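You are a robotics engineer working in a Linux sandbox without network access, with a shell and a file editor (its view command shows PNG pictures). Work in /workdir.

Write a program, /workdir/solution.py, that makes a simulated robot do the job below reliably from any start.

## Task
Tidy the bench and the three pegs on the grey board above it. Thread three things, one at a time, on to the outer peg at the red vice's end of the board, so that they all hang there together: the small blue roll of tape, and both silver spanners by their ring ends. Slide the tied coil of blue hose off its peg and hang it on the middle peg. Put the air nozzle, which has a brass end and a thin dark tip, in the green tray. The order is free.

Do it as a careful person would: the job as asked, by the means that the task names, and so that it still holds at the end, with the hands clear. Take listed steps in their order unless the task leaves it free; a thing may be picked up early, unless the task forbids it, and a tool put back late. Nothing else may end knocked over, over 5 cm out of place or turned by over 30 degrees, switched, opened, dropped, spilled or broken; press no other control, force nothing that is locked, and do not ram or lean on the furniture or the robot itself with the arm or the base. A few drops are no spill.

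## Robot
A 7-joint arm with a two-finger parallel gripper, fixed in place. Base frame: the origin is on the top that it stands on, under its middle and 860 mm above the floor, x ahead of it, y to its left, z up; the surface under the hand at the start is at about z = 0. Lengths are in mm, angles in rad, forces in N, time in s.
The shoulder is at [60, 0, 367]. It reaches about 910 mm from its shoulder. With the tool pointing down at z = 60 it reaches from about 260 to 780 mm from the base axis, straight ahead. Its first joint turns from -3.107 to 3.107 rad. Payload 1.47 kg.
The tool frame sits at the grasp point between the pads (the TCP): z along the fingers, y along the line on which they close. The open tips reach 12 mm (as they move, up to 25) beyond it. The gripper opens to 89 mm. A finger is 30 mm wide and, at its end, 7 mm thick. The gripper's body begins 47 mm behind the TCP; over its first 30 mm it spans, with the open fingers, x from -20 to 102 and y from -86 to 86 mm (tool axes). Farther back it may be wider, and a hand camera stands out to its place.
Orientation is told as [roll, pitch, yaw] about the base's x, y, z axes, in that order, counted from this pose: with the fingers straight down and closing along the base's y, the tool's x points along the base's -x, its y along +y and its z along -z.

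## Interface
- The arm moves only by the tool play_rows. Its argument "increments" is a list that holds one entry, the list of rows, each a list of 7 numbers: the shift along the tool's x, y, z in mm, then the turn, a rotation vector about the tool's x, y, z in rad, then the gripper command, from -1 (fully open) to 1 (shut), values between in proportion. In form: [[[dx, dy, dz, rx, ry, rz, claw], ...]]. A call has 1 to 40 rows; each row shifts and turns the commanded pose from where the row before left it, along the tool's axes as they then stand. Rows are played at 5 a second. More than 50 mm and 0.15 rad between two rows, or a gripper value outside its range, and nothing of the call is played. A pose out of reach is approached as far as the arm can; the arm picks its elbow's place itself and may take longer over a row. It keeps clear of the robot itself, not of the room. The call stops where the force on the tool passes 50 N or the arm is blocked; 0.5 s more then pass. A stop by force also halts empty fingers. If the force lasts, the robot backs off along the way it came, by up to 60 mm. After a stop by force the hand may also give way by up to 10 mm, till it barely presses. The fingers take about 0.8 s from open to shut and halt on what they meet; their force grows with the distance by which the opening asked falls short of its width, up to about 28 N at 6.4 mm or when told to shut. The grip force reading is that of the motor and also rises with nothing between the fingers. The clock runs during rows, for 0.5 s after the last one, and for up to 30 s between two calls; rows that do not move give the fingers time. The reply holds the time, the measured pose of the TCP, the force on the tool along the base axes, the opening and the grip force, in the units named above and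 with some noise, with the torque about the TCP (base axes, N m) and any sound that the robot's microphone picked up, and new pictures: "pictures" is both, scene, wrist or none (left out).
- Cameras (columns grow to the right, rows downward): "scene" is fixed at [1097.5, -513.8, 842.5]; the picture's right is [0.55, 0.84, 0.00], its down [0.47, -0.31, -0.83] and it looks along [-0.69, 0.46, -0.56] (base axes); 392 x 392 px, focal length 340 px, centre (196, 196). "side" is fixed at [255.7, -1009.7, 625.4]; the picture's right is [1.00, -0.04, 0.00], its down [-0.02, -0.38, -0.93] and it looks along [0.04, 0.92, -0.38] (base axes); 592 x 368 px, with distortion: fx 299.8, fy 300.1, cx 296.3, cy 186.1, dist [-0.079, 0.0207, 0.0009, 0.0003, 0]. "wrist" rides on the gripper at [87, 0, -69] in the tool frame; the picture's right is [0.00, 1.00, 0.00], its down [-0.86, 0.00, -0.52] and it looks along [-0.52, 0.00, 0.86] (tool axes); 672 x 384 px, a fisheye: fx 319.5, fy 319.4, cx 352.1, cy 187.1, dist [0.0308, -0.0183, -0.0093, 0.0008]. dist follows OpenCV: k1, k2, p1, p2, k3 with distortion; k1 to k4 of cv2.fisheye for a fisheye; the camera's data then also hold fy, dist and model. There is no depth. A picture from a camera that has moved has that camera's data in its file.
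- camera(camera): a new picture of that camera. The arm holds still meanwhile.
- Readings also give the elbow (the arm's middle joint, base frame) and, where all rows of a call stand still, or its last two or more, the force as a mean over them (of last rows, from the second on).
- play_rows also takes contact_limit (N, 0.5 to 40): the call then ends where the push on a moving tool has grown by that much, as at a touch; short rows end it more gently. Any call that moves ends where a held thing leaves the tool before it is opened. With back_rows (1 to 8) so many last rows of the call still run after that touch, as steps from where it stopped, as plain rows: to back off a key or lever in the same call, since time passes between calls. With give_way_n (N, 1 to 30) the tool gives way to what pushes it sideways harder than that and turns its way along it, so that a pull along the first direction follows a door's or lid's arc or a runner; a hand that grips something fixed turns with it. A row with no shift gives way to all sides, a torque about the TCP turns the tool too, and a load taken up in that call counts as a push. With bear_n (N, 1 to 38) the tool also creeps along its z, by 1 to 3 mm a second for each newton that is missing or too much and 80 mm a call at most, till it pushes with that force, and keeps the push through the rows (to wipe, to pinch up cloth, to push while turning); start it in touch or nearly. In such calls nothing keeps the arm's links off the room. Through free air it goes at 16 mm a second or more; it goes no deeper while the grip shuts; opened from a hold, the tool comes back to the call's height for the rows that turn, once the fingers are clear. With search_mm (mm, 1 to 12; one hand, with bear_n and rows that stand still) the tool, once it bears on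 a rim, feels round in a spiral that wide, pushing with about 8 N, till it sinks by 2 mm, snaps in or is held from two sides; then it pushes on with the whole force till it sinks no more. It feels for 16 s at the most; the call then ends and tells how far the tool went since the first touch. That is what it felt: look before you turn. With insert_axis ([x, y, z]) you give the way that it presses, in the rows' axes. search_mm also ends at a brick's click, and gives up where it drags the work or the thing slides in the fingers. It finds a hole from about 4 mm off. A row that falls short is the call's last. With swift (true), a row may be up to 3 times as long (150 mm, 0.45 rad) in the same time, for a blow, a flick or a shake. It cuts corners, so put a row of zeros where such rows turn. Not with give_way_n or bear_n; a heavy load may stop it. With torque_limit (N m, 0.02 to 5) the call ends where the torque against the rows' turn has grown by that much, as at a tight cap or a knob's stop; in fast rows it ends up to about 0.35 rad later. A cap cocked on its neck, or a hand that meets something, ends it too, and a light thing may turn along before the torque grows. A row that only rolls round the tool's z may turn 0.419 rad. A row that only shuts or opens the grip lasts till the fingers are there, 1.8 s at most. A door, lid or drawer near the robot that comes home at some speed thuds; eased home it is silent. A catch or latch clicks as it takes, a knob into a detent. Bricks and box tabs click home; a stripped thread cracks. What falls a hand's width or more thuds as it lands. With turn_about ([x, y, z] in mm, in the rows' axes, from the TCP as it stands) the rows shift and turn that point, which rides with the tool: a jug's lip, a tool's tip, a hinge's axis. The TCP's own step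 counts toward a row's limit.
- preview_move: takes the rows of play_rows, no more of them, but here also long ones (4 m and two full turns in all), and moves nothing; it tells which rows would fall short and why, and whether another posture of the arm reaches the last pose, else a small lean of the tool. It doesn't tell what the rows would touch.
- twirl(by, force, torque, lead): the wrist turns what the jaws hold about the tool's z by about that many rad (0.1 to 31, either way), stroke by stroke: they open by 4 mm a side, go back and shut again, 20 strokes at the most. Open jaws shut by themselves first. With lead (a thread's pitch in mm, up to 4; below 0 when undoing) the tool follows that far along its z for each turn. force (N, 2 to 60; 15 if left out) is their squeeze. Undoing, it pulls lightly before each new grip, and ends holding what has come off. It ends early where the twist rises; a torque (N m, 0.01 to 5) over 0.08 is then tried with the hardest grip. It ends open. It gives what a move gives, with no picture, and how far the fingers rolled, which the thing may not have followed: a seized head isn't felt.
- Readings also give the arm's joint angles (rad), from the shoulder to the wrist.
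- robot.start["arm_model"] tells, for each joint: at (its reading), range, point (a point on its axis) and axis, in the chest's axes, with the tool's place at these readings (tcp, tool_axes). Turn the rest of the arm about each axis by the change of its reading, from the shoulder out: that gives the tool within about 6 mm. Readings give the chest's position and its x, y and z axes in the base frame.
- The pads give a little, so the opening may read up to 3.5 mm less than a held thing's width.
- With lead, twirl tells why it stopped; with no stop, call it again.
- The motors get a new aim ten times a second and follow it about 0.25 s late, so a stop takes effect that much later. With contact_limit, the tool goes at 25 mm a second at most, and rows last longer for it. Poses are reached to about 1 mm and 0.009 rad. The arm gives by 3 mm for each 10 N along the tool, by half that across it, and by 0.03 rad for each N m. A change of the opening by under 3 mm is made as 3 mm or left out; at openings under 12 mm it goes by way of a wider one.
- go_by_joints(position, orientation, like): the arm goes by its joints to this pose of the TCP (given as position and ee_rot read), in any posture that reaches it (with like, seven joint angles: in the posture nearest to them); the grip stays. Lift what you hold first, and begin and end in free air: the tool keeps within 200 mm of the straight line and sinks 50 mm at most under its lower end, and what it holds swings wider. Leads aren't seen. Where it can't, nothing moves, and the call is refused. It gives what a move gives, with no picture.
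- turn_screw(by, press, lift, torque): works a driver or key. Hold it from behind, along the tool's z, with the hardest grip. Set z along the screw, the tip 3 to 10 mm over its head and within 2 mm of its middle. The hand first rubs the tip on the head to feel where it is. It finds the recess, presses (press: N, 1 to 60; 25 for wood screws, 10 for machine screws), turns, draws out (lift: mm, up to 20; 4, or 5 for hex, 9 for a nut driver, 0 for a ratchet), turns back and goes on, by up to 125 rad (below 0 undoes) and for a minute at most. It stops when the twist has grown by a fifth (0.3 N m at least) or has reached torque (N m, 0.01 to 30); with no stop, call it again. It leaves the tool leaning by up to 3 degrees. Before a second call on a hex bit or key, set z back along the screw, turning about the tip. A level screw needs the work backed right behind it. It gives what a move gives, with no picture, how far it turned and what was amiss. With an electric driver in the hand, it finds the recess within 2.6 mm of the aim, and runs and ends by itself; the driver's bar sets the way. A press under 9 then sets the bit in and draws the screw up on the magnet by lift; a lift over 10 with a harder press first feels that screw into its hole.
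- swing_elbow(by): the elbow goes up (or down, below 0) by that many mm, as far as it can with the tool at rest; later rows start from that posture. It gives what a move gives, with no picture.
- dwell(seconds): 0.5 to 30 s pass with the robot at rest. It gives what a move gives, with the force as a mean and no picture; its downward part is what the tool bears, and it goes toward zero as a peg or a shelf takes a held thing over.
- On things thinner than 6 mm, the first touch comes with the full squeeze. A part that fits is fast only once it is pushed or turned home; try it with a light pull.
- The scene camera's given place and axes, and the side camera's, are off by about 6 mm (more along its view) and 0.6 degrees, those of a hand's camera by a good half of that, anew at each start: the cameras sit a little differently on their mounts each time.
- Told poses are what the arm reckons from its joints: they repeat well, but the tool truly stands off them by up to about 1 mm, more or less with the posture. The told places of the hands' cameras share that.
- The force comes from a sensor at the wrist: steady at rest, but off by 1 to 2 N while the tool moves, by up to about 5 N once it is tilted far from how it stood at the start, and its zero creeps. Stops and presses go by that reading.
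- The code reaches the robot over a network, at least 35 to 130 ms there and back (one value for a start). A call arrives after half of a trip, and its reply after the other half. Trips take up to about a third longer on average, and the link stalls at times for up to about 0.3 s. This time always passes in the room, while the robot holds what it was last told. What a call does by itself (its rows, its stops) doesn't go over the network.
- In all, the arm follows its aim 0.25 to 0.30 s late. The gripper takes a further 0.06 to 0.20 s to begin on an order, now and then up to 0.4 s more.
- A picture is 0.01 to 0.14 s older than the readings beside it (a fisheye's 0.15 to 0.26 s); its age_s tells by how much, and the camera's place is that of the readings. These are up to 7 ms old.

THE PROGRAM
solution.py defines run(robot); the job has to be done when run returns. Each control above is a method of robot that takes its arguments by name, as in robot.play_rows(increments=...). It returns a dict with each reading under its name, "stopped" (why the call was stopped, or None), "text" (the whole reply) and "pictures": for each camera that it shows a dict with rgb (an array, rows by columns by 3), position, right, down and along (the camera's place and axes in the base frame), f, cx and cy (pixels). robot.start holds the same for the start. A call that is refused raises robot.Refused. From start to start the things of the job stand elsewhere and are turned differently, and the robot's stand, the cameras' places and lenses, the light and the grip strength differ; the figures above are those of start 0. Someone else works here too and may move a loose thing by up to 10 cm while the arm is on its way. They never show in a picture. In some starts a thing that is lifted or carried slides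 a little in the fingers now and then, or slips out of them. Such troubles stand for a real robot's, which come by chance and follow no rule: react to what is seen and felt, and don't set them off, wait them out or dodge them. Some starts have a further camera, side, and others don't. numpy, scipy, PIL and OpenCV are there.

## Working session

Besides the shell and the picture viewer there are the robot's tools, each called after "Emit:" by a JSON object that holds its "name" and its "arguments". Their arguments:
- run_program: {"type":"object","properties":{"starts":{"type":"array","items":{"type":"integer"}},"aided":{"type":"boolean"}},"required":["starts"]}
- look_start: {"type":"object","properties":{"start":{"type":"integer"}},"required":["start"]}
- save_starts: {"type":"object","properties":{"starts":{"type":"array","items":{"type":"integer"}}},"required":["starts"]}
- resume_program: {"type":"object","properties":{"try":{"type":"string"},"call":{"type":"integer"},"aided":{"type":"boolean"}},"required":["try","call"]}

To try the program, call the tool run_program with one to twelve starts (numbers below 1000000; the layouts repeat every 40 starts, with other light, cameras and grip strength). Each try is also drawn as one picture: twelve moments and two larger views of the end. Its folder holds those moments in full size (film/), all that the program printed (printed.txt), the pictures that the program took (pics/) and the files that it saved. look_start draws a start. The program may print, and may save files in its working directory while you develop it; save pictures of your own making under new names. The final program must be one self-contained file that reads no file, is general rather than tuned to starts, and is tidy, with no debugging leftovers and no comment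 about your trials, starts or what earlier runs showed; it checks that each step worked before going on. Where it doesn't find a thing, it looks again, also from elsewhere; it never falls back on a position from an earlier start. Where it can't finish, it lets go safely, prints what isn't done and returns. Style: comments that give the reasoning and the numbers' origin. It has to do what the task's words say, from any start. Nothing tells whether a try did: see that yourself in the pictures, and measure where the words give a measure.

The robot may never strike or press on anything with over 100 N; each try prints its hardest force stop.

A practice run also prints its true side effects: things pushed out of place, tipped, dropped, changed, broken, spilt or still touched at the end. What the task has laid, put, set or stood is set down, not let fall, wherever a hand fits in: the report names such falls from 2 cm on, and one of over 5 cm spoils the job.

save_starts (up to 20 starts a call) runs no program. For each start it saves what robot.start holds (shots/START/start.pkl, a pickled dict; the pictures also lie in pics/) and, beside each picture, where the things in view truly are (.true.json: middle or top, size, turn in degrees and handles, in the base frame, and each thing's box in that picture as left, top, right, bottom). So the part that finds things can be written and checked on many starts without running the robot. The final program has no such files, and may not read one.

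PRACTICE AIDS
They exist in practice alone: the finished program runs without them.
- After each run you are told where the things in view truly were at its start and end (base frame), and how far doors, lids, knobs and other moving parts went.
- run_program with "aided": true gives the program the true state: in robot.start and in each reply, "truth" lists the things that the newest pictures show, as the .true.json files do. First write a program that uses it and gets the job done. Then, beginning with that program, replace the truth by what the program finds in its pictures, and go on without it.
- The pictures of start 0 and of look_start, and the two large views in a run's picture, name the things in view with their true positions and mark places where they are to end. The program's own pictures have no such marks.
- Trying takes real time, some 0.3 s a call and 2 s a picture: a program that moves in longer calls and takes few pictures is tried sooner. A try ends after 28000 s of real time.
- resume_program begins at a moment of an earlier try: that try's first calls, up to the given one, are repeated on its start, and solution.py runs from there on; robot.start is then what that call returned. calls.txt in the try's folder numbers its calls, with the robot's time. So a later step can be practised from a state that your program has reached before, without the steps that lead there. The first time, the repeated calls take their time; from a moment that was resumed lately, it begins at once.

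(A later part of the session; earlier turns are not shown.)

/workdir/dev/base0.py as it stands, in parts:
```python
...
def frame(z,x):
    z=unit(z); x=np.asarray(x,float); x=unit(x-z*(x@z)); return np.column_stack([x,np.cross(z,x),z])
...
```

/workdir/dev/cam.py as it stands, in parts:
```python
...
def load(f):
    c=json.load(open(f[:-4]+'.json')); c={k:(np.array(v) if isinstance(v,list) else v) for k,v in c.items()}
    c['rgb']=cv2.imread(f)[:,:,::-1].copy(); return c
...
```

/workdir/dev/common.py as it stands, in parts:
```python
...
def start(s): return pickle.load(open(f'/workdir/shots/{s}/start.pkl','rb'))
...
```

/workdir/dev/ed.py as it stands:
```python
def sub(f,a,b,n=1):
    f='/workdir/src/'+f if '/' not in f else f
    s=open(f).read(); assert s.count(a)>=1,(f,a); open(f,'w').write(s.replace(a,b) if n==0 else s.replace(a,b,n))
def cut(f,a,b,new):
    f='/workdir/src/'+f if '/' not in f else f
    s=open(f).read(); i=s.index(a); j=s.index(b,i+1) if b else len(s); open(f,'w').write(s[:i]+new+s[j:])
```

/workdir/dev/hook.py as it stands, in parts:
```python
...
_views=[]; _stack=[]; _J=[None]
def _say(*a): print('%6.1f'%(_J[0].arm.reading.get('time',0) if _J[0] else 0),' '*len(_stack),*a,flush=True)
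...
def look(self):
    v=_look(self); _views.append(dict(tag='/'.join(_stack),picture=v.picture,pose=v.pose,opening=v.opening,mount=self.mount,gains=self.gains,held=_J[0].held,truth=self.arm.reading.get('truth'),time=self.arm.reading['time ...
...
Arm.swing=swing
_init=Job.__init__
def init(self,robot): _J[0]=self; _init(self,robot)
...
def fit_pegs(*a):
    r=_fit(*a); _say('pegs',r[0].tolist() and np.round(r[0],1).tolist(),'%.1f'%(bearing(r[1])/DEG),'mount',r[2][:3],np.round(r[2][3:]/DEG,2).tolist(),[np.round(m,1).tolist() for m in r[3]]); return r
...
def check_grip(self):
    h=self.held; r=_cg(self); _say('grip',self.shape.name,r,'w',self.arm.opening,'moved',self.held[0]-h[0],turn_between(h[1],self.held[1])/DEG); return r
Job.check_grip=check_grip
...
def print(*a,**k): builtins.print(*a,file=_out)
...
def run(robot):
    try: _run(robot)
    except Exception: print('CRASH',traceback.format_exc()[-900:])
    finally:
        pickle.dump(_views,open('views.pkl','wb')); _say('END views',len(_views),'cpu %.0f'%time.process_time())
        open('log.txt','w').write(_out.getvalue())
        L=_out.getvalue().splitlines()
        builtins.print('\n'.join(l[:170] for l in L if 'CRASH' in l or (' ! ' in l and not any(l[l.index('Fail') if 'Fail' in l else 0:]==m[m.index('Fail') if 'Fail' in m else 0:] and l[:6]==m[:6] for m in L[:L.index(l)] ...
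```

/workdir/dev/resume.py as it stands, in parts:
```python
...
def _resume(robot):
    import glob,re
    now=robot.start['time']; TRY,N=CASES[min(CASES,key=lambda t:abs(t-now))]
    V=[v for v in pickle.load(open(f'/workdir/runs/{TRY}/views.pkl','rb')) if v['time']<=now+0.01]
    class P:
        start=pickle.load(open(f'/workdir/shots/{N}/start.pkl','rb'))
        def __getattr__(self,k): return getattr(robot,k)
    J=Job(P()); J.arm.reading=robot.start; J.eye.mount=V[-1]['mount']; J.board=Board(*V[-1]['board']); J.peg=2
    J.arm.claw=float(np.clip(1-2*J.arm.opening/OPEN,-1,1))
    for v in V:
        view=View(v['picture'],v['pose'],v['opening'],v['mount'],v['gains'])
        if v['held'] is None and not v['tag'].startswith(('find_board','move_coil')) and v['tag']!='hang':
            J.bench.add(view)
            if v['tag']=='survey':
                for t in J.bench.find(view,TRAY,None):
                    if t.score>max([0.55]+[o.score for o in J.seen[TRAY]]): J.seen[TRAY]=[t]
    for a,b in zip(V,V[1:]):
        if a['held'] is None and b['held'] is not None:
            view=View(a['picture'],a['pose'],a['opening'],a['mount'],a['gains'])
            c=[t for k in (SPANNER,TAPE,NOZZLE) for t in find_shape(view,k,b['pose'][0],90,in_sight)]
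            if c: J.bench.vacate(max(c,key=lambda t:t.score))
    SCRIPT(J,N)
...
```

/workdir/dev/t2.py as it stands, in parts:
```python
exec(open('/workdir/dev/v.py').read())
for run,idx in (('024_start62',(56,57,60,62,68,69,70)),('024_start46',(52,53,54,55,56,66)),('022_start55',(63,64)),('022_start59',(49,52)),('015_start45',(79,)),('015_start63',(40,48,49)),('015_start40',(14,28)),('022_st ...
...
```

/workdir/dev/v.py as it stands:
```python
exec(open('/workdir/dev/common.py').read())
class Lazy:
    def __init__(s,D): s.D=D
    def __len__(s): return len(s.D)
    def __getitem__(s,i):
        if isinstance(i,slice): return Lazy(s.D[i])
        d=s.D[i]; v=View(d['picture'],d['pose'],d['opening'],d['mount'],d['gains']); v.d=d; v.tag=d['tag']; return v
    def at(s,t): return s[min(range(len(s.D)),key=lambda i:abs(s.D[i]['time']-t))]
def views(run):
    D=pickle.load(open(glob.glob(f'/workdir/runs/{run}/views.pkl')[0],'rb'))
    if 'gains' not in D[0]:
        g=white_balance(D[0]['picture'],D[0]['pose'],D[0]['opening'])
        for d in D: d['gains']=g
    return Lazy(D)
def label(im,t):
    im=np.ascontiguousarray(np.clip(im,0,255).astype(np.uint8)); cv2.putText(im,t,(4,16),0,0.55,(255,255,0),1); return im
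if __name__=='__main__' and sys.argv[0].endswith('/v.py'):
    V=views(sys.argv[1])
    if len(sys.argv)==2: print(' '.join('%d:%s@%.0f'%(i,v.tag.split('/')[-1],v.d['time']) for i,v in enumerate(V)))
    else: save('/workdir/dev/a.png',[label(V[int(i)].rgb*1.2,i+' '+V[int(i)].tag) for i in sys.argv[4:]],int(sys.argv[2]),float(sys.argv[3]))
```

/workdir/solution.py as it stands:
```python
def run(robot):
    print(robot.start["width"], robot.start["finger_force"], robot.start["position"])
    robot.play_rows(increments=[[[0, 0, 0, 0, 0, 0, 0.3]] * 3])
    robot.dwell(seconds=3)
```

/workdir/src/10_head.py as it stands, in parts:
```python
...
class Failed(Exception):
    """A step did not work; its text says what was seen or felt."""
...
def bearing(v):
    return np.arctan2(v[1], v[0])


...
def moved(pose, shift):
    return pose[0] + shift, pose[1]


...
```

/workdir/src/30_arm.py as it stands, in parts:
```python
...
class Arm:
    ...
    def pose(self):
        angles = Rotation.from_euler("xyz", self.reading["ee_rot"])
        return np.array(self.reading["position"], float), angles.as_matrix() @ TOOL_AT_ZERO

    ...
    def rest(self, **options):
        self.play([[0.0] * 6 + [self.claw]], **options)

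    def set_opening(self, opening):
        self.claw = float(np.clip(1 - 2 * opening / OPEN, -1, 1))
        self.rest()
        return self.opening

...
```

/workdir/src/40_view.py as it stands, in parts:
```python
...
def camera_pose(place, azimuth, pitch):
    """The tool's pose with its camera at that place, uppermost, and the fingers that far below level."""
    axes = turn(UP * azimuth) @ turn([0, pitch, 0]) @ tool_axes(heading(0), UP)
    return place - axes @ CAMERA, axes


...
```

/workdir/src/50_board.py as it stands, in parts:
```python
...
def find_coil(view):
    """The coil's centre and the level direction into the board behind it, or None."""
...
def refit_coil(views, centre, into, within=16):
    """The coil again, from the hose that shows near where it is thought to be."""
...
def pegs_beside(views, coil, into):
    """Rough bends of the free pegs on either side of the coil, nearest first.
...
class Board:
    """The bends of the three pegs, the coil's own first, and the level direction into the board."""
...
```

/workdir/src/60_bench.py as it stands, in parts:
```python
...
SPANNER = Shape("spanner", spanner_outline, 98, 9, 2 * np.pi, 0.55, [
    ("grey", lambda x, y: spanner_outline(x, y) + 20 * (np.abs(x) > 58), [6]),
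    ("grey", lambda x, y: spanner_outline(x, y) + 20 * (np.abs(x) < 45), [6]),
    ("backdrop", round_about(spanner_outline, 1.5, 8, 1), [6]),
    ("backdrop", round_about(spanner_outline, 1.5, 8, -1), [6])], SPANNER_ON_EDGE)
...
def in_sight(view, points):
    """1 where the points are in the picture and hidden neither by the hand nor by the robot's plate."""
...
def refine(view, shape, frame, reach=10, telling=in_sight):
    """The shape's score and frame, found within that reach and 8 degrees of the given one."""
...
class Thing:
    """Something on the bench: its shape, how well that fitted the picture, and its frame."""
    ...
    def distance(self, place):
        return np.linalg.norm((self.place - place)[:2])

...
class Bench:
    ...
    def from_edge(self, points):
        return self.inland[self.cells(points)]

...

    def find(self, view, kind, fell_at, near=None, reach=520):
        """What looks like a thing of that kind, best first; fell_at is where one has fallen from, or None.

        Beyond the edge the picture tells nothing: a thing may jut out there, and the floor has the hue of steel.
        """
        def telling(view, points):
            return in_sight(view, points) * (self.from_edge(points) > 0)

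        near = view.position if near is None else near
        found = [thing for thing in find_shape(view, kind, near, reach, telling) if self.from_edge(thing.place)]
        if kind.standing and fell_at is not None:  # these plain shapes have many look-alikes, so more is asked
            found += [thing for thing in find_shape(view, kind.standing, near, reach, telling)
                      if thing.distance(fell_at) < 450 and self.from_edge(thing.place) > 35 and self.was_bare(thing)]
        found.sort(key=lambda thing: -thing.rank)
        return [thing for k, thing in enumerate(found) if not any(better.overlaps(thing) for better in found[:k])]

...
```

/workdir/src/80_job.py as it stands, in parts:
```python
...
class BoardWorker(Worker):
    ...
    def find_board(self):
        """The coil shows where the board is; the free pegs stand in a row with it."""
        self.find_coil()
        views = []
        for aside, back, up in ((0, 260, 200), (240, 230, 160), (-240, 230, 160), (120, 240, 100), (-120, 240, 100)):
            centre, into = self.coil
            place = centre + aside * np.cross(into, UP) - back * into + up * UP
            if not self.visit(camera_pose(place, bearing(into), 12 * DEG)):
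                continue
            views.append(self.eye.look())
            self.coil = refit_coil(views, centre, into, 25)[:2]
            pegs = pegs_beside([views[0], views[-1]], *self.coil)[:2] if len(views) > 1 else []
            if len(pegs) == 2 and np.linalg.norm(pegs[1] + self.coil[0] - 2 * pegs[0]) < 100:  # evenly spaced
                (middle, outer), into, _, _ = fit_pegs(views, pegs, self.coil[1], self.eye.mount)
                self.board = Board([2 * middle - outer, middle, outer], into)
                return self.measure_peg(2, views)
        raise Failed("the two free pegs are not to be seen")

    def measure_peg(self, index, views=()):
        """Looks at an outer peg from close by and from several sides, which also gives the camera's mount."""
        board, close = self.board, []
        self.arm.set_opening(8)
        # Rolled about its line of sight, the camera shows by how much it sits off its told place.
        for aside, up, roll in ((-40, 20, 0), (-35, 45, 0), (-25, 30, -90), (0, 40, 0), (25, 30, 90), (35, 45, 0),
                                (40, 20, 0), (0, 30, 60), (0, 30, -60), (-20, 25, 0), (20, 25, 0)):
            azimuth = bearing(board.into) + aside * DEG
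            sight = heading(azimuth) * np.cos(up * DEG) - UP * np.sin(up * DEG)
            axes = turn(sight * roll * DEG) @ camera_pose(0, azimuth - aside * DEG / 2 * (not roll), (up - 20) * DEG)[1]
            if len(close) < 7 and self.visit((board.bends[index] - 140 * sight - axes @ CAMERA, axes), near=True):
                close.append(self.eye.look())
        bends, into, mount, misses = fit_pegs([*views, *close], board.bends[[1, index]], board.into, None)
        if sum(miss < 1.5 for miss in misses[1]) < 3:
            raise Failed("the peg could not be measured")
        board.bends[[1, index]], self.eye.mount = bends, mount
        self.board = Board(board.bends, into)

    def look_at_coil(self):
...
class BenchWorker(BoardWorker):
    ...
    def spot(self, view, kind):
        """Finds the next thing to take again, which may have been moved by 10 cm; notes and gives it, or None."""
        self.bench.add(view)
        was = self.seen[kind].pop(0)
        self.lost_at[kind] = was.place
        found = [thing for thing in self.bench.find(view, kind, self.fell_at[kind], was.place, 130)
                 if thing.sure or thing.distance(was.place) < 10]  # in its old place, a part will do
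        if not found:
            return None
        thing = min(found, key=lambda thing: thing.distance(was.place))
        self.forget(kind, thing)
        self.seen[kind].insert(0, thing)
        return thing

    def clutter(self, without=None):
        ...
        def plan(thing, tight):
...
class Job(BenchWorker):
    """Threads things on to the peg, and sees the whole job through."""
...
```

```bash
cd /workdir && df -h . | tail -1 && cp -r src dev/src_035 && cat > dev/e.py <<'E'
exec(open('/workdir/dev/ed.py').read())
sub('/workdir/dev/hook.py',"pickle.dump(_views,open('views.pkl','wb'));","[pickle.dump(_views[i:i+30],open('views%03d.pkl'%i,'wb')) for i in range(0,min(len(_views),240),30)];")
sub('/workdir/dev/v.py',"D=pickle.load(open(glob.glob(f'/workdir/runs/{run}/views.pkl')[0],'rb'))","D=[d for f in sorted(glob.glob(f'/workdir/runs/{run}/views*.pkl')) for d in pickle.load(open(f,'rb'))]")
sub('/workdir/dev/resume.py',"V=[v for v in pickle.load(open(f'/workdir/runs/{TRY}/views.pkl','rb')) if","V=[v for f in sorted(glob.glob(f'/workdir/runs/{TRY}/views*.pkl')) for v in pickle.load(open(f,'rb')) if")
sub('/workdir/dev/hook.py',"'w',self.arm.opening,","'w',self.arm.opening,'f',self.arm.reading['finger_force'],")
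sub('80_job.py','''                (middle, outer), into, _, _ = fit_pegs(views, pegs, self.coil[1], self.eye.mount)
                self.board = Board([2 * middle - outer, middle, outer], into)
                return self.measure_peg(2, views)
''','''                (middle, outer), into, _, misses = fit_pegs(views, pegs, self.coil[1], self.eye.mount)
                if min(map(len, misses)) > 1:  # one sighting does not tell how far off a peg is
                    self.board = Board([2 * middle - outer, middle, outer], into)
                    return self.measure_peg(2, views)
''')
sub('80_job.py','''        board.bends[[1, index]], self.eye.mount = bends, mount
        self.board = Board(board.bends, into)
''','''        row = [2 * bends[0] - bends[1], *bends]  # the third peg stands as far off on the other side
        self.board, self.eye.mount = Board(row if index == 2 else row[::-1], into), mount
''')
sub('60_bench.py','''    def find(self, view, kind, fell_at, near=None, reach=520):
        """What looks like a thing of that kind, best first; fell_at is where one has fallen from, or None.

        Beyond the edge the picture tells nothing: a thing may jut out there, and the floor has the hue of steel.
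        """
        def telling(view, points):
            return in_sight(view, points) * (self.from_edge(points) > 0)

        near = view.position if near is None else near
''','''    def telling(self, view, points):
        """Beyond the edge the picture tells nothing: a thing may jut out there, and the floor has the hue of steel."""
        return in_sight(view, points) * (self.from_edge(points) > 0)

    def find(self, view, kind, fell_at, near=None, reach=520):
        """What looks like a thing of that kind, best first; fell_at is where one has fallen from, or None."""
        near, telling = view.position if near is None else near, self.telling
''')
sub('80_job.py','''        thing = min(found, key=lambda thing: thing.distance(was.place))
''','''        thing = min(found, key=lambda thing: thing.distance(was.place))
        if thing.distance(was.place) < 10 and thing.frame[1][:, 0] @ was.frame[1][:, 0] < -0.98 and thing.score < was.score:
            # End for end in its old place: with one end hidden, the better likeness tells which is which.
            thing = Thing(was.shape, was.score, refine(view, was.shape, was.frame, telling=self.bench.telling)[1])
''')
E
python3 dev/e.py && cat > dev/drop2.py <<'E'

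# ---- probe: let the first spanner fall once from the top of its lift, then finish the job
_grip=Job.grip; _dropped=[]
def grip(self,shape,way):
    _grip(self,shape,way)
    if shape is SPANNER and not _dropped:
        _dropped.append(1); self.arm.set_opening(30); self.arm.rest(); self.arm.set_opening(0); raise Failed('let fall on purpose')
Job.grip=grip
E
cat src/*.py dev/hook.py dev/drop2.py > solution.py && python3 -m py_compile solution.py
```

```text
/dev/vda        252G  3.3G   78G   4% /
```

Emit:
{"name": "run_program", "arguments": {"starts": [211,203], "aided": true}}

```text
start 211: the program ran to its end; ended at 750 s after 430 calls; force stops 0; side effects: none; picture: runs/041_start211/film.png
truly, at the start (base frame, mm): insulating tape middle [37.0, -239.0, 10.0], turned 69.0 degrees; right peg top [580.0, -420.0, 463.0], turned -90.0 degrees; spanner middle [134.0, -171.0, 4.0], turned -76.0 degrees; spanner middle [68.0, -514.0, 4.0], turned -15.0 degrees; tied hose coil middle [582.0, -100.0, 405.0], turned -90.0 degrees; middle peg top [580.0, -260.0, 463.0], turned -90.0 degrees; brass air nozzle middle [283.0, -426.0, 7.0], turned -169.0 degrees; green pass tray middle [28.0, -635.0, 15.0], turned 19.0 degrees
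truly, at the end (base frame, mm): insulating tape middle [572.0, -421.0, 446.0], turned 89.0 degrees; right peg top [580.0, -420.0, 463.0], turned -90.0 degrees; spanner middle [599.0, -421.0, 380.0], turned -153.0 degrees; spanner middle [589.0, -419.0, 380.0], turned 146.0 degrees; tied hose coil middle [585.0, -261.0, 405.0], turned -90.0 degrees; middle peg top [580.0, -260.0, 463.0], turned -90.0 degrees; brass air nozzle middle [24.0, -637.0, 11.0], turned -21.0 degrees; green pass tray middle [28.0, -635.0, 15.0], turned 19.0 degrees; gauge plunger middle [350.0, -290.0, 125.0], slid to -0.0 (shut 0.0, open 40.0); vice jaw middle [470.0, -711.0, 70.0], slid to -0.0 (shut 0.0, open 80.0); vice screw bar middle [470.0, -785.0, 46.0], turned to -0.0 degrees (shut 0.0, open 200.0)
truly, parts that move: gauge plunger slides from 0 (shut) to 40 (open) mm: -0 at the start, -0 to -0 on the way, -0 at the end; red air valve lever turns from 90 (shut) to 0 (open) degrees: 0 at the start, 0 to 0 on the way, 0 at the end; hand valve lever turns from -20 (shut) to 20 (open) degrees: -20 at the start, -20 to -20 on the way, -20 at the end; blue release sleeve slides from 0 (shut) to 5 (open) mm: -0 at the start, -0 to -0 on the way, -0 at the end; clip feeder switch turns from -22 (shut) to 22 (open) degrees: -22 at the start, -22 to -22 on the way, -22 at the end; throttle knob turns from -90 (shut) to 90 (open) degrees: 90 at the start, 90 to 90 on the way, 90 at the end; vice jaw slides from 0 (shut) to 80 (open) mm: -0 at the start, -0 to -0 on the way, -0 at the end; vice screw bar turns from 0 (shut) to 200 (open) degrees: -0 at the start, -0 to -0 on the way, -0 at the end
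  56.0  ! find_board() Failed('the two free pegs are not to be seen')
 363.0   ! take(spanner ) Failed('let fall on purpose')
 424.9    ! settle([[ 128.3 -213.3   54.4]/103 [ 127.  -143.3   54.4]/103 [ 125.4 -136.7   29.3]/103] 1.51) Failed('nothing was felt where the bench should be')
 750.1  END views 59 cpu 82

start 203: the program ran to its end; ended at 984 s after 534 calls; force stops 0; side effects: none; picture: runs/041_start203/film.png
truly, at the start (base frame, mm): insulating tape middle [224.0, -285.0, 10.0], turned 10.0 degrees; right peg top [742.0, 78.0, 463.0], turned -45.0 degrees; spanner middle [279.0, -51.0, 4.0], turned 119.0 degrees; spanner middle [488.0, -208.0, 4.0], turned 163.0 degrees; tied hose coil middle [518.0, 306.0, 405.0], turned -45.0 degrees; middle peg top [629.0, 191.0, 463.0], turned -45.0 degrees; brass air nozzle middle [727.0, -28.0, 7.0], turned -78.0 degrees; green pass tray middle [382.0, -368.0, 15.0], turned -120.0 degrees
truly, at the end (base frame, mm): insulating tape middle [736.0, 72.0, 446.0], turned -43.0 degrees; right peg top [742.0, 78.0, 463.0], turned -45.0 degrees; spanner middle [748.0, 82.0, 380.0], turned -102.0 degrees; spanner middle [758.0, 93.0, 380.0], turned -105.0 degrees; tied hose coil middle [640.0, 200.0, 405.0], turned -45.0 degrees; middle peg top [629.0, 191.0, 463.0], turned -45.0 degrees; brass air nozzle middle [386.0, -366.0, 11.0], turned -77.0 degrees; green pass tray middle [382.0, -368.0, 15.0], turned -120.0 degrees; gauge plunger middle [488.0, 7.0, 125.0], slid to -0.0 (shut 0.0, open 40.0)
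truly, parts that move: gauge plunger slides from 0 (shut) to 40 (open) mm: -0 at the start, -0 to -0 on the way, -0 at the end; hand valve lever turns from -20 (shut) to 20 (open) degrees: -20 at the start, -20 to -20 on the way, -20 at the end; vice jaw slides from 0 (shut) to 80 (open) mm: -0 at the start, -0 to -0 on the way, -0 at the end; red air valve lever turns from 90 (shut) to 0 (open) degrees: 0 at the start, 0 to 0 on the way, 0 at the end; test cylinder rod slides from 0 (shut) to 60 (open) mm: 0 at the start, 0 to 0 on the way, 0 at the end; throttle knob turns from -90 (shut) to 90 (open) degrees: 90 at the start, 90 to 90 on the way, 90 at the end; vice screw bar turns from 0 (shut) to 200 (open) degrees: -0 at the start, -0 to -0 on the way, -0 at the end
 329.8   ! take(spanner ) Failed('let fall on purpose')
 593.5    ! begin() Failed('the held thing left the tool; the commanded pose is now the measured one')
 662.7    ! begin() Failed('the held thing left the tool; the commanded pose is now the measured one')
 721.1   ! take(spanner ) Failed('stopped in row 14: the held thing left the tool; the commanded pose is now the measured one')
 984.0  END views 66 cpu 116
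```

```bash
cd /workdir && cut -c1-230 runs/041_start211/log.txt | sed -n '1,12p;28,70p'; grep -h " grip " runs/041_start203/log.txt | head -3; grep -B8 -A8 "nothing was felt" runs/035_start213/log.txt | cut -c1-220 | head -40; python3 dev/v.py 041_start211
```

```text
   0.0  > find_board()
  49.1   pegs [[580.4, -246.8, 442.6], [548.3, -419.2, 456.6]] -10.6 mount [ 0.  0. -0.] [-0.0, 0.0, -0.0] [[0.0], [0.0]]
  56.0  ! find_board() Failed('the two free pegs are not to be seen')
  56.0  > find_board()
  66.2   pegs [[550.8, -259.5, 457.1], [548.6, -418.6, 457.2]] -0.8 mount [-0.  0. -0.] [0.0, 0.0, -0.0] [[0.5, 0.5], [0.6, 0.7]]
  66.2   > measure_peg(2 [ ])
 107.7    pegs [[550.3, -259.6, 460.1], [549.7, -420.0, 459.9]] -0.2 mount [ 3.5  1.3 -1.6] [0.26, -0.15, -0.09] [[0.2, 0.2, 0.0, 0.9, 0.3, 0.6], [0.3, 0.3, 0.3, 0.2, 0.2, 0.2, 0.3, 0.3, 0.1]]
 107.7  > move_coil()
 123.8   look_at_coil() = 0 
 128.3   begin() = Way(0.0 cr0.0 end=[ 465.5 -314.7  431.8] z=[100.   0.   0.] x90 n=8) 
 155.2   stop: stopped in row 10: the force on the tool changed by as much as was ask F [0.  0.3 0.7] at [ 573.9 -314.   429.5]
 166.1   look_at_coil() = 1 
 296.1   grip nozzle True w 12.0 f 24.0 moved [-1.4  0.2 -0. ] [-0.  -0.  -0.4]
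 301.4    stop: stopped in row 8: the force on the tool changed by as much as was aske F [0.1 0.7 0.5] at [  26.8 -634.1   29.7]
 301.4   settle([[  26.5 -633.5   29.2]/158]) = 0.47 
 316.1    round [  28. -634.    0.] {'spanner': ['0.91 [  70.1 -516. ]/165', '0.88 [ 135.3 -166.5]/103'], 'tape': ['0.85 [  39.1 -240.2]/0'], 'nozzle': ['0.90 [  23.9 -635.4]/159'], 'tray': ['0.86 [  29.  -634.6]/18']}
 316.1   nozzle_in_tray() = True cpu5
 316.1  > hang(spanner 1)
 316.1   > choose_peg()
 316.1   > take(spanner )
 329.2    begin() = Way(0.0 cr0.0 end=[  50.7 -510.9   26.3] z=[   0.    0. -100.] x165 n=3) 
 330.0    spot spanner 0.91 [  70.1 -516. ]/165 -> 0.91 [  66.8 -514.2]/165
 342.5    spot spanner 0.91 [  66.8 -514.2]/165 -> 0.89 [  67.5 -513.9]/165
 349.1     stop: stopped in row 8: the force on the tool changed by as much as was aske F [ 0.3 -0.2  0.2] at [  48.6 -508.    24.6]
 349.1    settle([[  48.2 -508.7   26.3]/165] 1.53) = -0.13 
 356.2    fit_ring() = [0.70 [-19.    0.4  26.3]/0] 
 356.2    grip spanner True w 13.2 f 24.6 moved [1.  0.4 0. ] [0. 0. 0.]
 363.0   ! take(spanner ) Failed('let fall on purpose')
 363.0  ! hang(spanner 1) Failed('let fall on purpose')
 363.0  > recover()
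 375.9   round [  51.6 -509.8  317.4] {'spanner': ['0.88 [ 135.3 -166.5]/103', '0.88 [  56.8 -535. ]/-171'], 'tape': ['0.85 [  39.1 -240.2]/0'], 'nozzle': ['0.92 [  23.8 -636.4]/159'], 'tray': ['0.86 [  29.  -634.6]/18']}
 375.9  > hang(spanner 1)
 375.9   > take(spanner )
 399.0    begin() = Way(2.0 cr0.0 end=[ 127.7 -133.2   29.3] z=[ -6.  25. -97.] x103 n=5) 
 399.8    spot spanner 0.88 [ 135.3 -166.5]/103 -> 0.86 [ 132.8 -169.9]/103
 412.9    spot spanner 0.86 [ 132.8 -169.9]/103 -> 0.75 [ 133.4 -170.1]/103
 424.9    ! settle([[ 128.3 -213.3   54.4]/103 [ 127.  -143.3   54.4]/103 [ 125.4 -136.7   29.3]/103] 1.51) Failed('nothing was felt where the bench should be')
 424.9   ! take(spanner ) Failed('nothing was felt where the bench should be')
 424.9  ! hang(spanner 1) Failed('nothing was felt where the bench should be')
 424.9  > recover()
 440.6  > hang(spanner 1)
 440.6   > take(spanner )
 447.9    begin() = Way(4.7 cr0.0 end=[ 132.4 -165.9   29.3] z=[ -6.  25. -97.] x103 n=5) 
 448.7    spot spanner 0.75 [ 133.4 -170.1]/103 -> 0.79 [ 132.6 -169.5]/103
 462.3    spot spanner 0.79 [ 132.6 -169.5]/103 -> 0.80 [ 133.3 -169.8]/104
 472.8     stop: stopped in row 8: the force on the tool changed by as much as was aske F [0.2 0.5 0.3] at [ 132.9 -165.9   27.9]
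 472.8    settle([[ 134.5 -242.2   54.4]/104 [ 133.9 -172.2   54.4]/104 [ 132.3 -165.7   29.3]/104] 1.51) = 0.13 
 482.8    fit_ring() = [0.95 [-11.3   1.6  27.3]/0] 
 482.8    grip spanner True w 13.7 f 24.1 moved [0.4 1.6 0.1] [0. 0. 0.]
 486.2   > thread(52.50)
 486.2     carry dq 1.4 risk mean 0.11 max 0.15 zmax 956
 495.8     carry dq 3.3 risk mean 0.06 max 0.11 zmax 959
 514.1    begin() = Way(1.8 cr0.0 end=[ 577.5 -418.5  389.4] z=[97. -0. 26.] x180 n=11 back190/7) 
 514.9    fit_ring() = [0.81 [-11.8   0.6  27. ]/0] 
 514.9    grip spanner True w 13.7 f 24.0 moved [-0.5 -1.  -0.3] [0. 1. 0.]
 231.0    grip nozzle False w 15.6 f 16.9 moved [0. 0. 0.] [0. 0. 0.]
 254.7   grip nozzle True w 15.6 f 16.3 moved [ 1.  -1.4  0.3] [ 0.   0.  -1.9]
 322.1    grip spanner True w 13.2 f 25.3 moved [1.  0.2 0. ] [0. 0. 0.]
 530.2    stop: stopped in row 3: the force on the tool changed by as much as was aske F [-0.1  0.2  2. ] at [720.3  56.2 413.3]
 549.1   spanners_hanging() = 1 
 549.1   tape_hanging() = 0 
 549.1  > hang(spanner 2)
 549.1   > take(spanner )
 562.6    begin() = Way(2.9 cr0.0 end=[220.7  18.4  26.3] z=[   0.    0. -100.] x24 n=5) 
 563.4    spot spanner 0.92 [206.4   4.5]/44 -> 0.88 [206.5   2.2]/44
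 577.9    spot spanner 0.88 [206.5   2.2]/44 -> 0.87 [206.1   0.9]/44
 586.6    ! settle([[290.5  14.2  52.3]/24 [220.5  14.8  52.3]/24 [220.5  14.8  26.3]/24] 2.67) Failed('nothing was felt where the bench should be')
 586.6   ! take(spanner ) Failed('nothing was felt where the bench should be')
 586.6  ! hang(spanner 2) Failed('nothing was felt where the bench should be')
 586.6  > recover()
 603.6  > hang(spanner 2)
 603.6   > take(spanner )
 612.8     SWING from [-1.35, -0.34, 1.1, 2.2, -2.68, -1.03, 2.24] to [-1.34, -0.98, 0.65, 2.57, -2.47, -1.49, 1.36] got [-1.33, -0.76, 0.8, 2.45, -2.55, -1.34, 1.66] [275.8  15.7 339.5]
 627.4    begin() = Way(3.6 cr0.0 end=[231.9  25.7  29.3] z=[-19. -18. -97.] x44 n=3) 
 628.2    spot spanner 0.87 [206.1   0.9]/44 -> 0.91 [206.2   3.1]/43
 643.5    spot spanner 0.91 [206.2   3.1]/43 -> 0.88 [206.    0.9]/43
 650.5     stop: stopped in row 8: the force on the tool changed by as much as was aske F [ 0.  -0.1  1.5] at [232.5  26.   27.9]
0:find_board@1 1:find_board@15 2:find_board@22 3:find_board@37 4:find_board@49 5:find_board@56 6:find_board@57 7:find_board@61 8:find_board@66 9:measure_peg@73 10:measure_peg@78 11:measure_peg@82 12:measure_peg@87 13:measure_peg@99 14:measure_peg@105 15:measure_peg@108 16:look_at_coil@120 17:look_at_coil@124 18:move_coil@147 19:look_at_coil@161 20:look_at_coil@166 21:survey@175 22:survey@184 23:survey@193 24:survey@201 25:survey@209 26:survey@218 27:take@232 28:take@243 29:take@256 30:tidy_nozzle@284 31:tidy_nozzle@295 32:tidy_nozzle@296 33:nozzle_in_tray@316 34:take@330 35:take@342 36:take@356 37:recover@376 38:take@400 39:take@413 40:take@449 41:take@462 42:take@483 43:thread@515 44:hang@543 45:take@559 46:take@572 47:take@586 48:thread@610 49:hang@637 50:take@649 51:take@660 52:take@674 53:thread@685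 54:hang@711 55:look_at_coil@721 56:look_at_coil@725 57:nozzle_in_tray@735 58:hang@750
```

```bash
cd /workdir && python3 dev/v.py 041_start211 3 0.62 0 1 2 3 4 5 6 7 8 && cat > dev/t.py <<'E'
exec(open('/workdir/dev/v.py').read())
V=views('041_start211')
np.set_printoptions(precision=1,suppress=True)
for i in range(9): print(i,V[i].position,V[i].pose[1][:,2]*100,find_coil(V[i]))
c=find_coil(V[0]) or find_coil(V[1]); vs=[]
for i in range(1,6):
    vs.append(V[i]); r=refit_coil(vs,*c,25); c=r[:2]; print(i,c[0],bearing(c[1])/DEG,r[2], pegs_beside([vs[0],vs[-1]],*c) if len(vs)>1 else '')
E
python3 dev/t.py
```

```text
0 [ 194.4 -272.2  658.4] [   0.    0. -100.] None
1 [ 230.  -209.2  679.7] [ 59.1 -73.1 -34.1] (array([ 580. , -101.5,  406.2]), array([ 1., -0.,  0.]))
2 [ 347.6 -338.8  566. ] [ 97.7  -1.  -21.1] (array([ 581. , -102.6,  404.6]), array([ 1., -0.,  0.]))
3 [353.9 139.5 564.8] [ 97.8  -1.5 -20.6] (array([578.1, -95.7, 404.5]), array([1., 0., 0.]))
4 [ 344.9 -222.8  502.1] [ 97.9   1.3 -20.4] (array([ 579.9, -101.9,  404.4]), array([ 1., -0.,  0.]))
5 [342.1  17.2 502.9] [ 97.8   1.1 -20.9] (array([579.3, -97.9, 403.7]), array([ 1., -0.,  0.]))
6 [342.1  17.2 503. ] [ 97.8   1.1 -20.9] (array([578.4, -97.7, 404.2]), array([1., 0., 0.]))
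7 [318.6 -98.1 604.2] [ 97.8   0.1 -20.7] (array([579.1, -99.1, 405.4]), array([ 1., -0.,  0.]))
8 [ 345.8 -334.4  565.4] [ 97.8  -2.  -20.9] (array([ 580.6, -103.2,  405.4]), array([ 1., -0.,  0.]))
1 [ 576.4 -102.5  408.9] -1.3080036613818447 0.9333333333333333 
2 [ 582.1 -101.6  404.3] -0.5048805984167379 1.0 [array([ 548.7, -259.3,  458.3]), array([ 539.3, -413.2,  464.3])]
3 [ 583.6 -100.5  402.5] 0.5729466637409188 0.9972972972972973 [array([ 557.2, -262.8,  454.5])]
4 [ 583.3 -100.5  403. ] 0.4669963449325466 0.9981549815498155 [array([ 542.6, -260.8,  457. ]), array([ 551.9, -416.8,  459. ])]
5 [ 583.1 -100.5  402.8] 0.31399971745083943 1.0 [array([ 546. , -260.7,  456.8])]
```

View /workdir/dev/a.png

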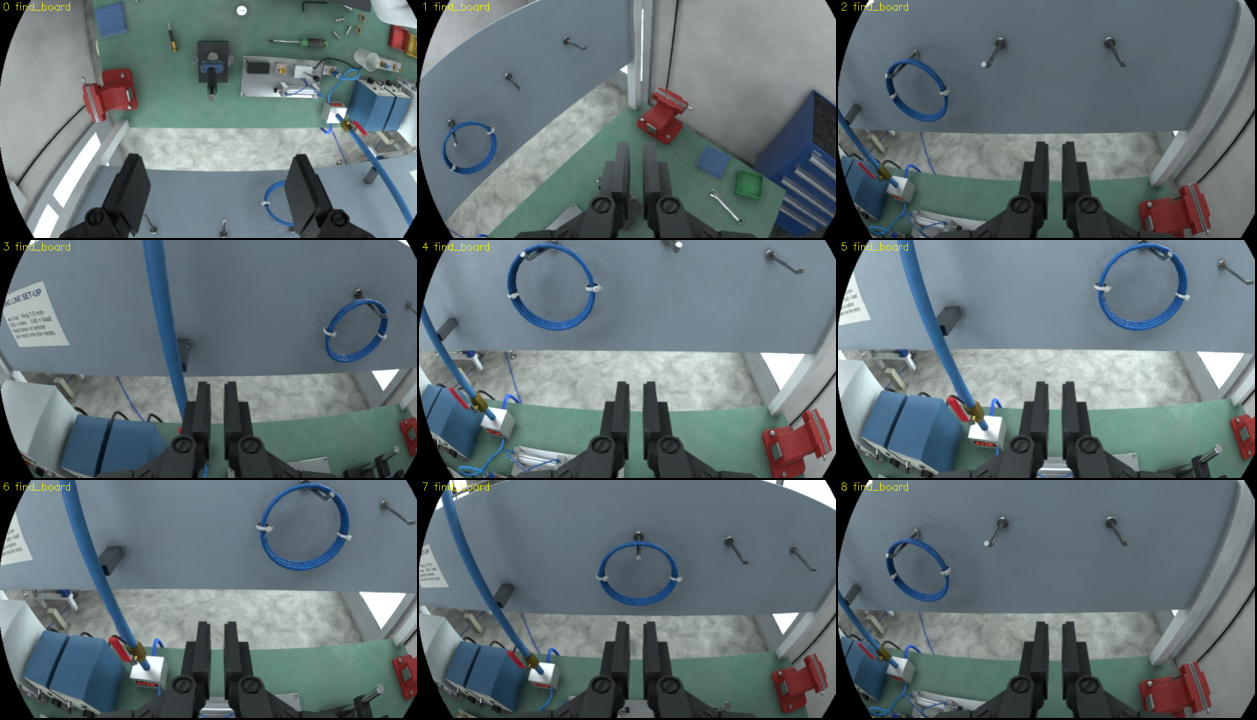

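```bash
cd /workdir && cat > dev/e.py <<'E'
exec(open('/workdir/dev/ed.py').read())
cut('80_job.py','''        for aside, back, up in ((0, 260, 200), (240, 230, 160)''','''        raise Failed("the two free pegs are not to be seen")''','''        for aside, back, up in ((0, 260, 200), (240, 230, 160), (110, 250, 210), (0, 230, 150), (-110, 250, 210),
                                (-240, 260, 160)):
            centre, into = self.coil
            place = centre + aside * np.cross(into, UP) - back * into + up * UP
            if not self.visit(camera_pose(place, bearing(into), 12 * DEG)):
                continue
            views.append(self.eye.look())
            self.coil = refit_coil(views, centre, into, 25)[:2]
            for other in views[:-1]:
                pegs = pegs_beside([other, views[-1]], *self.coil)[:2]
                if len(pegs) == 2 and np.linalg.norm(pegs[1] + self.coil[0] - 2 * pegs[0]) < 100:  # evenly spaced
                    (middle, outer), into, _, misses = fit_pegs(views, pegs, self.coil[1], self.eye.mount)
                    if min(map(len, misses)) > 1:  # one sighting does not tell how far off a peg is
                        self.board = Board([2 * middle - outer, middle, outer], into)
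                        return self.measure_peg(2, views)
''')
sub('/workdir/dev/hook.py',"_init=Job.__init__","""_visit=Job.visit
def visit(self,pose,near=False):
    r=_visit(self,pose,near)
    if not r and _stack and _stack[-1] in ('find_board','look_at_coil'): _say('no visit',pose[0])
    return r
Job.visit=visit
_settle=Job.settle
def settle(self,*a):
    try: return _settle(self,*a)
    except Failed: _say('settle at',self.arm.pose[0],self.arm.reading['text'][-200:].replace('\\n',' | ')); raise
Job.settle=settle
_init=Job.__init__""")
E
python3 dev/e.py; python3 - <<'E'
import pickle
for n in (205,):
    print(pickle.load(open(f'/workdir/shots/{n}/start.pkl','rb'))['position'])
E
cat > dev/drop2.py <<'E'

# ---- probe: let spanners fall from the top of the lift, then finish the job
_grip=Job.grip; _dropped=[0,0]
def grip(self,shape,way):
    _grip(self,shape,way)
    x=self.arm.robot.start['position']; plan=PLANS[min(PLANS,key=lambda p:np.linalg.norm(np.array(p)-x))]
    k=min(self.hung[SPANNER],1)
    if shape is SPANNER and _dropped[k]<plan[k]:
        _dropped[k]+=1; self.arm.go([moved(self.arm.pose,-150*UP)]); self.arm.set_opening(30); self.arm.rest(); self.arm.set_opening(0); raise Failed('let fall on purpose')
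Job.grip=grip
E
grep -h "" runs/035_start20{2,7}/log.txt | grep "left the tool.*at \[" | cut -c1-20,90-160
```

```text
[383.4, 76.4, 608.5]
 224.9    stop: stop[0.1 0.  0. ] at [479.3 454.7  52.5]
 375.5    stop: stop[ 0.4 -0.9 -0.7] at [468.9 353.5 477.7]
 559.3    stop: stop[-0.2  0.1 -0.1] at [412.9 478.7  75.7]
 263.5    stop: stop[0.5 0.  0.4] at [606.1 -76.8 158.6]
 320.1    stop: stop[0.8 0.4 0.3] at [559.7 -97.1 301. ]
 784.2    stop: stop[0.8 0.2 0.8] at [594.4 -82.5  51.6]
 931.5    stop: stop[-0.6 -0.9  0. ] at [700.8  37.7 412.1]
```

Emit:
{"name": "save_starts", "arguments": {"starts": [201,209]}}

```text
shots/201: start.pkl, pics/000_scene.true.json, pics/000_wrist.true.json, pics/000_side.true.json
shots/209: start.pkl, pics/000_scene.true.json, pics/000_wrist.true.json, pics/000_side.true.json
```

```bash
cd /workdir && python3 - <<'E'
import pickle
P={tuple(pickle.load(open(f'/workdir/shots/{n}/start.pkl','rb'))['position']):p for n,p in ((205,(0,0)),(201,(4,0)),(209,(3,4)))}
open('/workdir/dev/drop2.py','a').write('PLANS=%r\n'%P)
E
cat src/*.py dev/hook.py dev/drop2.py > solution.py && python3 -m py_compile solution.py; tail -1 solution.py
```

```text
PLANS={(383.4, 76.4, 608.5): (0, 0), (306.0, 95.2, 660.2): (4, 0), (337.9, 198.3, 641.4): (3, 4)}
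```

Emit:
{"name": "run_program", "arguments": {"starts": [205,201,209], "aided": true}}

```text
start 205: the program ran to its end; ended at 976 s after 472 calls; force stops 0; side effects: none; picture: runs/043_start205/film.png
truly, at the start (base frame, mm): insulating tape middle [411.0, -124.0, 10.0], turned 99.0 degrees; right peg top [570.0, 580.0, 463.0], turned 0.0 degrees; spanner middle [252.0, 68.0, 4.0], turned 62.0 degrees; spanner middle [546.0, 49.0, 4.0], turned -156.0 degrees; tied hose coil middle [250.0, 582.0, 405.0], turned 0.0 degrees; middle peg top [410.0, 580.0, 463.0], turned 0.0 degrees; brass air nozzle middle [779.0, 304.0, 7.0], turned 45.0 degrees; green pass tray middle [736.0, -51.0, 15.0], turned -112.0 degrees
truly, at the end (base frame, mm): insulating tape middle [570.0, 567.0, 447.0], turned 179.0 degrees; right peg top [570.0, 580.0, 463.0], turned 0.0 degrees; spanner middle [571.0, 601.0, 380.0], turned -47.0 degrees; spanner middle [571.0, 588.0, 380.0], turned -53.0 degrees; tied hose coil middle [411.0, 592.0, 405.0], turned 0.0 degrees; middle peg top [410.0, 580.0, 463.0], turned 0.0 degrees; brass air nozzle middle [737.0, -49.0, 11.0], turned 27.0 degrees; green pass tray middle [737.0, -51.0, 15.0], turned -112.0 degrees; gauge plunger middle [440.0, 350.0, 125.0], slid to -0.0 (shut 0.0, open 40.0); throttle knob middle [210.0, 385.0, 41.0], turned to 90.0 degrees (shut -90.0, open 90.0)
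truly, parts that move: gauge plunger slides from 0 (shut) to 40 (open) mm: -0 at the start, -0 to -0 on the way, -0 at the end; hand valve lever turns from -20 (shut) to 20 (open) degrees: -20 at the start, -20 to -20 on the way, -20 at the end; vice jaw slides from 0 (shut) to 80 (open) mm: -0 at the start, -0 to -0 on the way, -0 at the end; red air valve lever turns from 90 (shut) to 0 (open) degrees: 0 at the start, 0 to 0 on the way, 0 at the end; test cylinder rod slides from 0 (shut) to 60 (open) mm: 0 at the start, 0 to 0 on the way, 0 at the end; throttle knob turns from -90 (shut) to 90 (open) degrees: 90 at the start, 90 to 90 on the way, 90 at the end; vice screw bar turns from 0 (shut) to 200 (open) degrees: -0 at the start, -0 to -0 on the way, -0 at the end; blue release sleeve slides from 0 (shut) to 5 (open) mm: -0 at the start, -0 to -0 on the way, -0 at the end
 357.5    ! begin() Failed('the held thing left the tool; the commanded pose is now the measured one')
 414.8   ! take(spanner ) Failed('the fingers stand 0 mm apart, so they have not got the spanner')
 586.3   ! take(spanner ) Failed('stopped in row 6: the held thing left the tool; the commanded pose is now the measured one')
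 646.4   ! take(spanner ) Failed('stopped in row 6: the held thing left the tool; the commanded pose is now the measured one')
 720.5    ! begin() Failed('the held thing left the tool; the commanded pose is now the measured one')
 976.0  END views 69 cpu 158

start 201: the program ran to its end; ended at 871 s after 471 calls; force stops 0; side effects: spanner was dropped, not set down; picture: runs/043_start201/film.png
truly, at the start (base frame, mm): insulating tape middle [304.0, -59.0, 10.0], turned -80.0 degrees; right peg top [420.0, 580.0, 463.0], turned 0.0 degrees; spanner middle [247.0, 101.0, 4.0], turned 133.0 degrees; spanner middle [390.0, 172.0, 4.0], turned 109.0 degrees; tied hose coil middle [100.0, 582.0, 405.0], turned 0.0 degrees; middle peg top [260.0, 580.0, 463.0], turned 0.0 degrees; brass air nozzle middle [465.0, 433.0, 7.0], turned 73.0 degrees; green pass tray middle [538.0, -32.0, 15.0], turned 71.0 degrees
truly, at the end (base frame, mm): insulating tape middle [420.0, 572.0, 446.0], turned -3.0 degrees; right peg top [420.0, 580.0, 463.0], turned 0.0 degrees; spanner middle [421.0, 601.0, 380.0], turned -57.0 degrees; spanner middle [421.0, 588.0, 380.0], turned -56.0 degrees; tied hose coil middle [260.0, 586.0, 405.0], turned 0.0 degrees; middle peg top [260.0, 580.0, 463.0], turned 0.0 degrees; brass air nozzle middle [535.0, -31.0, 11.0], turned 27.0 degrees; green pass tray middle [538.0, -32.0, 15.0], turned 71.0 degrees; gauge plunger middle [290.0, 350.0, 125.0], slid to -0.0 (shut 0.0, open 40.0); vice jaw middle [710.0, 470.0, 70.0], slid to -0.0 (shut 0.0, open 80.0); vice screw bar middle [785.0, 470.0, 46.0], turned to -0.0 degrees (shut 0.0, open 200.0)
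truly, parts that move: gauge plunger slides from 0 (shut) to 40 (open) mm: -0 at the start, -0 to -0 on the way, -0 at the end; hand valve lever turns from -20 (shut) to 20 (open) degrees: -20 at the start, -20 to -20 on the way, -20 at the end; vice jaw slides from 0 (shut) to 80 (open) mm: -0 at the start, -0 to -0 on the way, -0 at the end; throttle knob turns from -90 (shut) to 90 (open) degrees: 90 at the start, 90 to 90 on the way, 90 at the end; test cylinder rod slides from 0 (shut) to 60 (open) mm: 0 at the start, 0 to 0 on the way, 0 at the end; red air valve lever turns from 90 (shut) to 0 (open) degrees: 0 at the start, 0 to 0 on the way, 0 at the end; vice screw bar turns from 0 (shut) to 200 (open) degrees: -0 at the start, -0 to -0 on the way, -0 at the end
 333.8   ! take(spanner ) Failed('let fall on purpose')
 405.2   ! take(spanner ) Failed('let fall on purpose')
 469.3   ! take(spanner ) Failed('let fall on purpose')
 532.5   ! take(spanner ) Failed('let fall on purpose')
 870.9  END views 65 cpu 106

start 209: the program ran to its end; ended at 1196 s after 629 calls; force stops 0; side effects: spanner was dropped, not set down; spanner was dropped, not set down; picture: runs/043_start209/film.png
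truly, at the start (base frame, mm): insulating tape middle [314.0, 15.0, 10.0], turned -79.0 degrees; right peg top [470.0, 580.0, 463.0], turned 0.0 degrees; spanner middle [228.0, 128.0, 4.0], turned -95.0 degrees; spanner middle [519.0, 175.0, 4.0], turned 4.0 degrees; tied hose coil middle [150.0, 582.0, 405.0], turned 0.0 degrees; middle peg top [310.0, 580.0, 463.0], turned 0.0 degrees; brass air nozzle middle [445.0, 401.0, 7.0], turned -68.0 degrees; green pass tray middle [540.0, -66.0, 15.0], turned 34.0 degrees
truly, at the end (base frame, mm): insulating tape middle [471.0, 571.0, 446.0], turned 0.0 degrees; right peg top [470.0, 580.0, 463.0], turned 0.0 degrees; spanner middle [470.0, 588.0, 380.0], turned -101.0 degrees; spanner middle [471.0, 601.0, 380.0], turned -60.0 degrees; tied hose coil middle [309.0, 593.0, 405.0], turned 0.0 degrees; middle peg top [310.0, 580.0, 463.0], turned 0.0 degrees; brass air nozzle middle [535.0, -69.0, 11.0], turned -101.0 degrees; green pass tray middle [540.0, -65.0, 15.0], turned 35.0 degrees; gauge plunger middle [340.0, 350.0, 125.0], slid to -0.0 (shut 0.0, open 40.0); throttle knob middle [110.0, 385.0, 41.0], turned to 90.0 degrees (shut -90.0, open 90.0); test cylinder rod middle [94.0, 460.0, 40.0], slid to 0.0 (shut 0.0, open 60.0)
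truly, parts that move: red air valve lever turns from 90 (shut) to 0 (open) degrees: 0 at the start, 0 to 0 on the way, 0 at the end; gauge plunger slides from 0 (shut) to 40 (open) mm: -0 at the start, -0 to -0 on the way, -0 at the end; hand valve lever turns from -20 (shut) to 20 (open) degrees: -20 at the start, -20 to -20 on the way, -20 at the end; vice jaw slides from 0 (shut) to 80 (open) mm: -0 at the start, -0 to -0 on the way, -0 at the end; test cylinder rod slides from 0 (shut) to 60 (open) mm: 0 at the start, 0 to 0 on the way, 0 at the end; throttle knob turns from -90 (shut) to 90 (open) degrees: 90 at the start, 90 to 90 on the way, 90 at the end; vice screw bar turns from 0 (shut) to 200 (open) degrees: -0 at the start, -0 to -0 on the way, -0 at the end
 306.1   ! take(spanner ) Failed('let fall on purpose')
 377.4   ! take(spanner ) Failed('let fall on purpose')
 453.4   ! take(spanner ) Failed('let fall on purpose')
 647.2   ! take(spanner ) Failed('let fall on purpose')
 723.4   ! take(spanner ) Failed('let fall on purpose')
 797.8   ! take(spanner ) Failed('let fall on purpose')
 872.2   ! take(spanner ) Failed('let fall on purpose')
1195.7  END views 80 cpu 155
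```

```bash
cd /workdir && cat > dev/carries.py <<'E'
import glob,re,sys
for f in sorted(sum([glob.glob('/workdir/runs/%s_*/log.txt'%r) for r in sys.argv[1:]],[])):
    L=open(f).read().splitlines(); out=[]; t0=None
    for i,l in enumerate(L):
        try: t=float(l[:7].split()[0])
        except: continue
        m=re.search(r'> take\((\w+)',l)
        if m: kind=m.group(1)
        if 'settle(' in l and '=' in l and t0 is None and re.search(r'\] -?[\d.]+\) =',l): t0=t+3.3; sl=''
        if t0 is None: continue
        g=re.search(r'grip \w+ True w \S+ (?:f \S+ )?moved \[([^\]]*)\] \[([^\]]*)\]',l)
        if g:
            v=[float(x) for x in g.group(1).split()]
            if max(map(abs,v))>2.6: sl+='~%.0f,%.0f'%(v[0],v[2])
        if ' ! ' in l:
            if 'left the tool' in l or 'slipped' in l:
                r=next((m for m in L[i:] if ' round ' in m),''); z=re.search(r'round \[([^\]]*)\]',r)
                out.append('%s%s:FELL@%.0fs/z%s'%(kind[0].upper(),sl,t-t0,z.group(1).split()[2].split('.')[0] if z else '?'))
            t0=None
        elif re.search(r'spanners_hanging|nozzle_in_tray|> push|> take',l) or ('settle(' in l and re.search(r'\d\]\) =',l)):
            out.append(kind[0]+sl); t0=None
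    print(f.split('/')[-2],' '.join(out))
E
python3 dev/carries.py 013 014 015 022 024 026 035 041 043
```

```text
Traceback (most recent call last):
  File "/workdir/dev/carries.py", line 21, in <module>
    out.append(kind[0]+sl); t0=None
               ^^^^
NameError: name 'kind' is not defined
```

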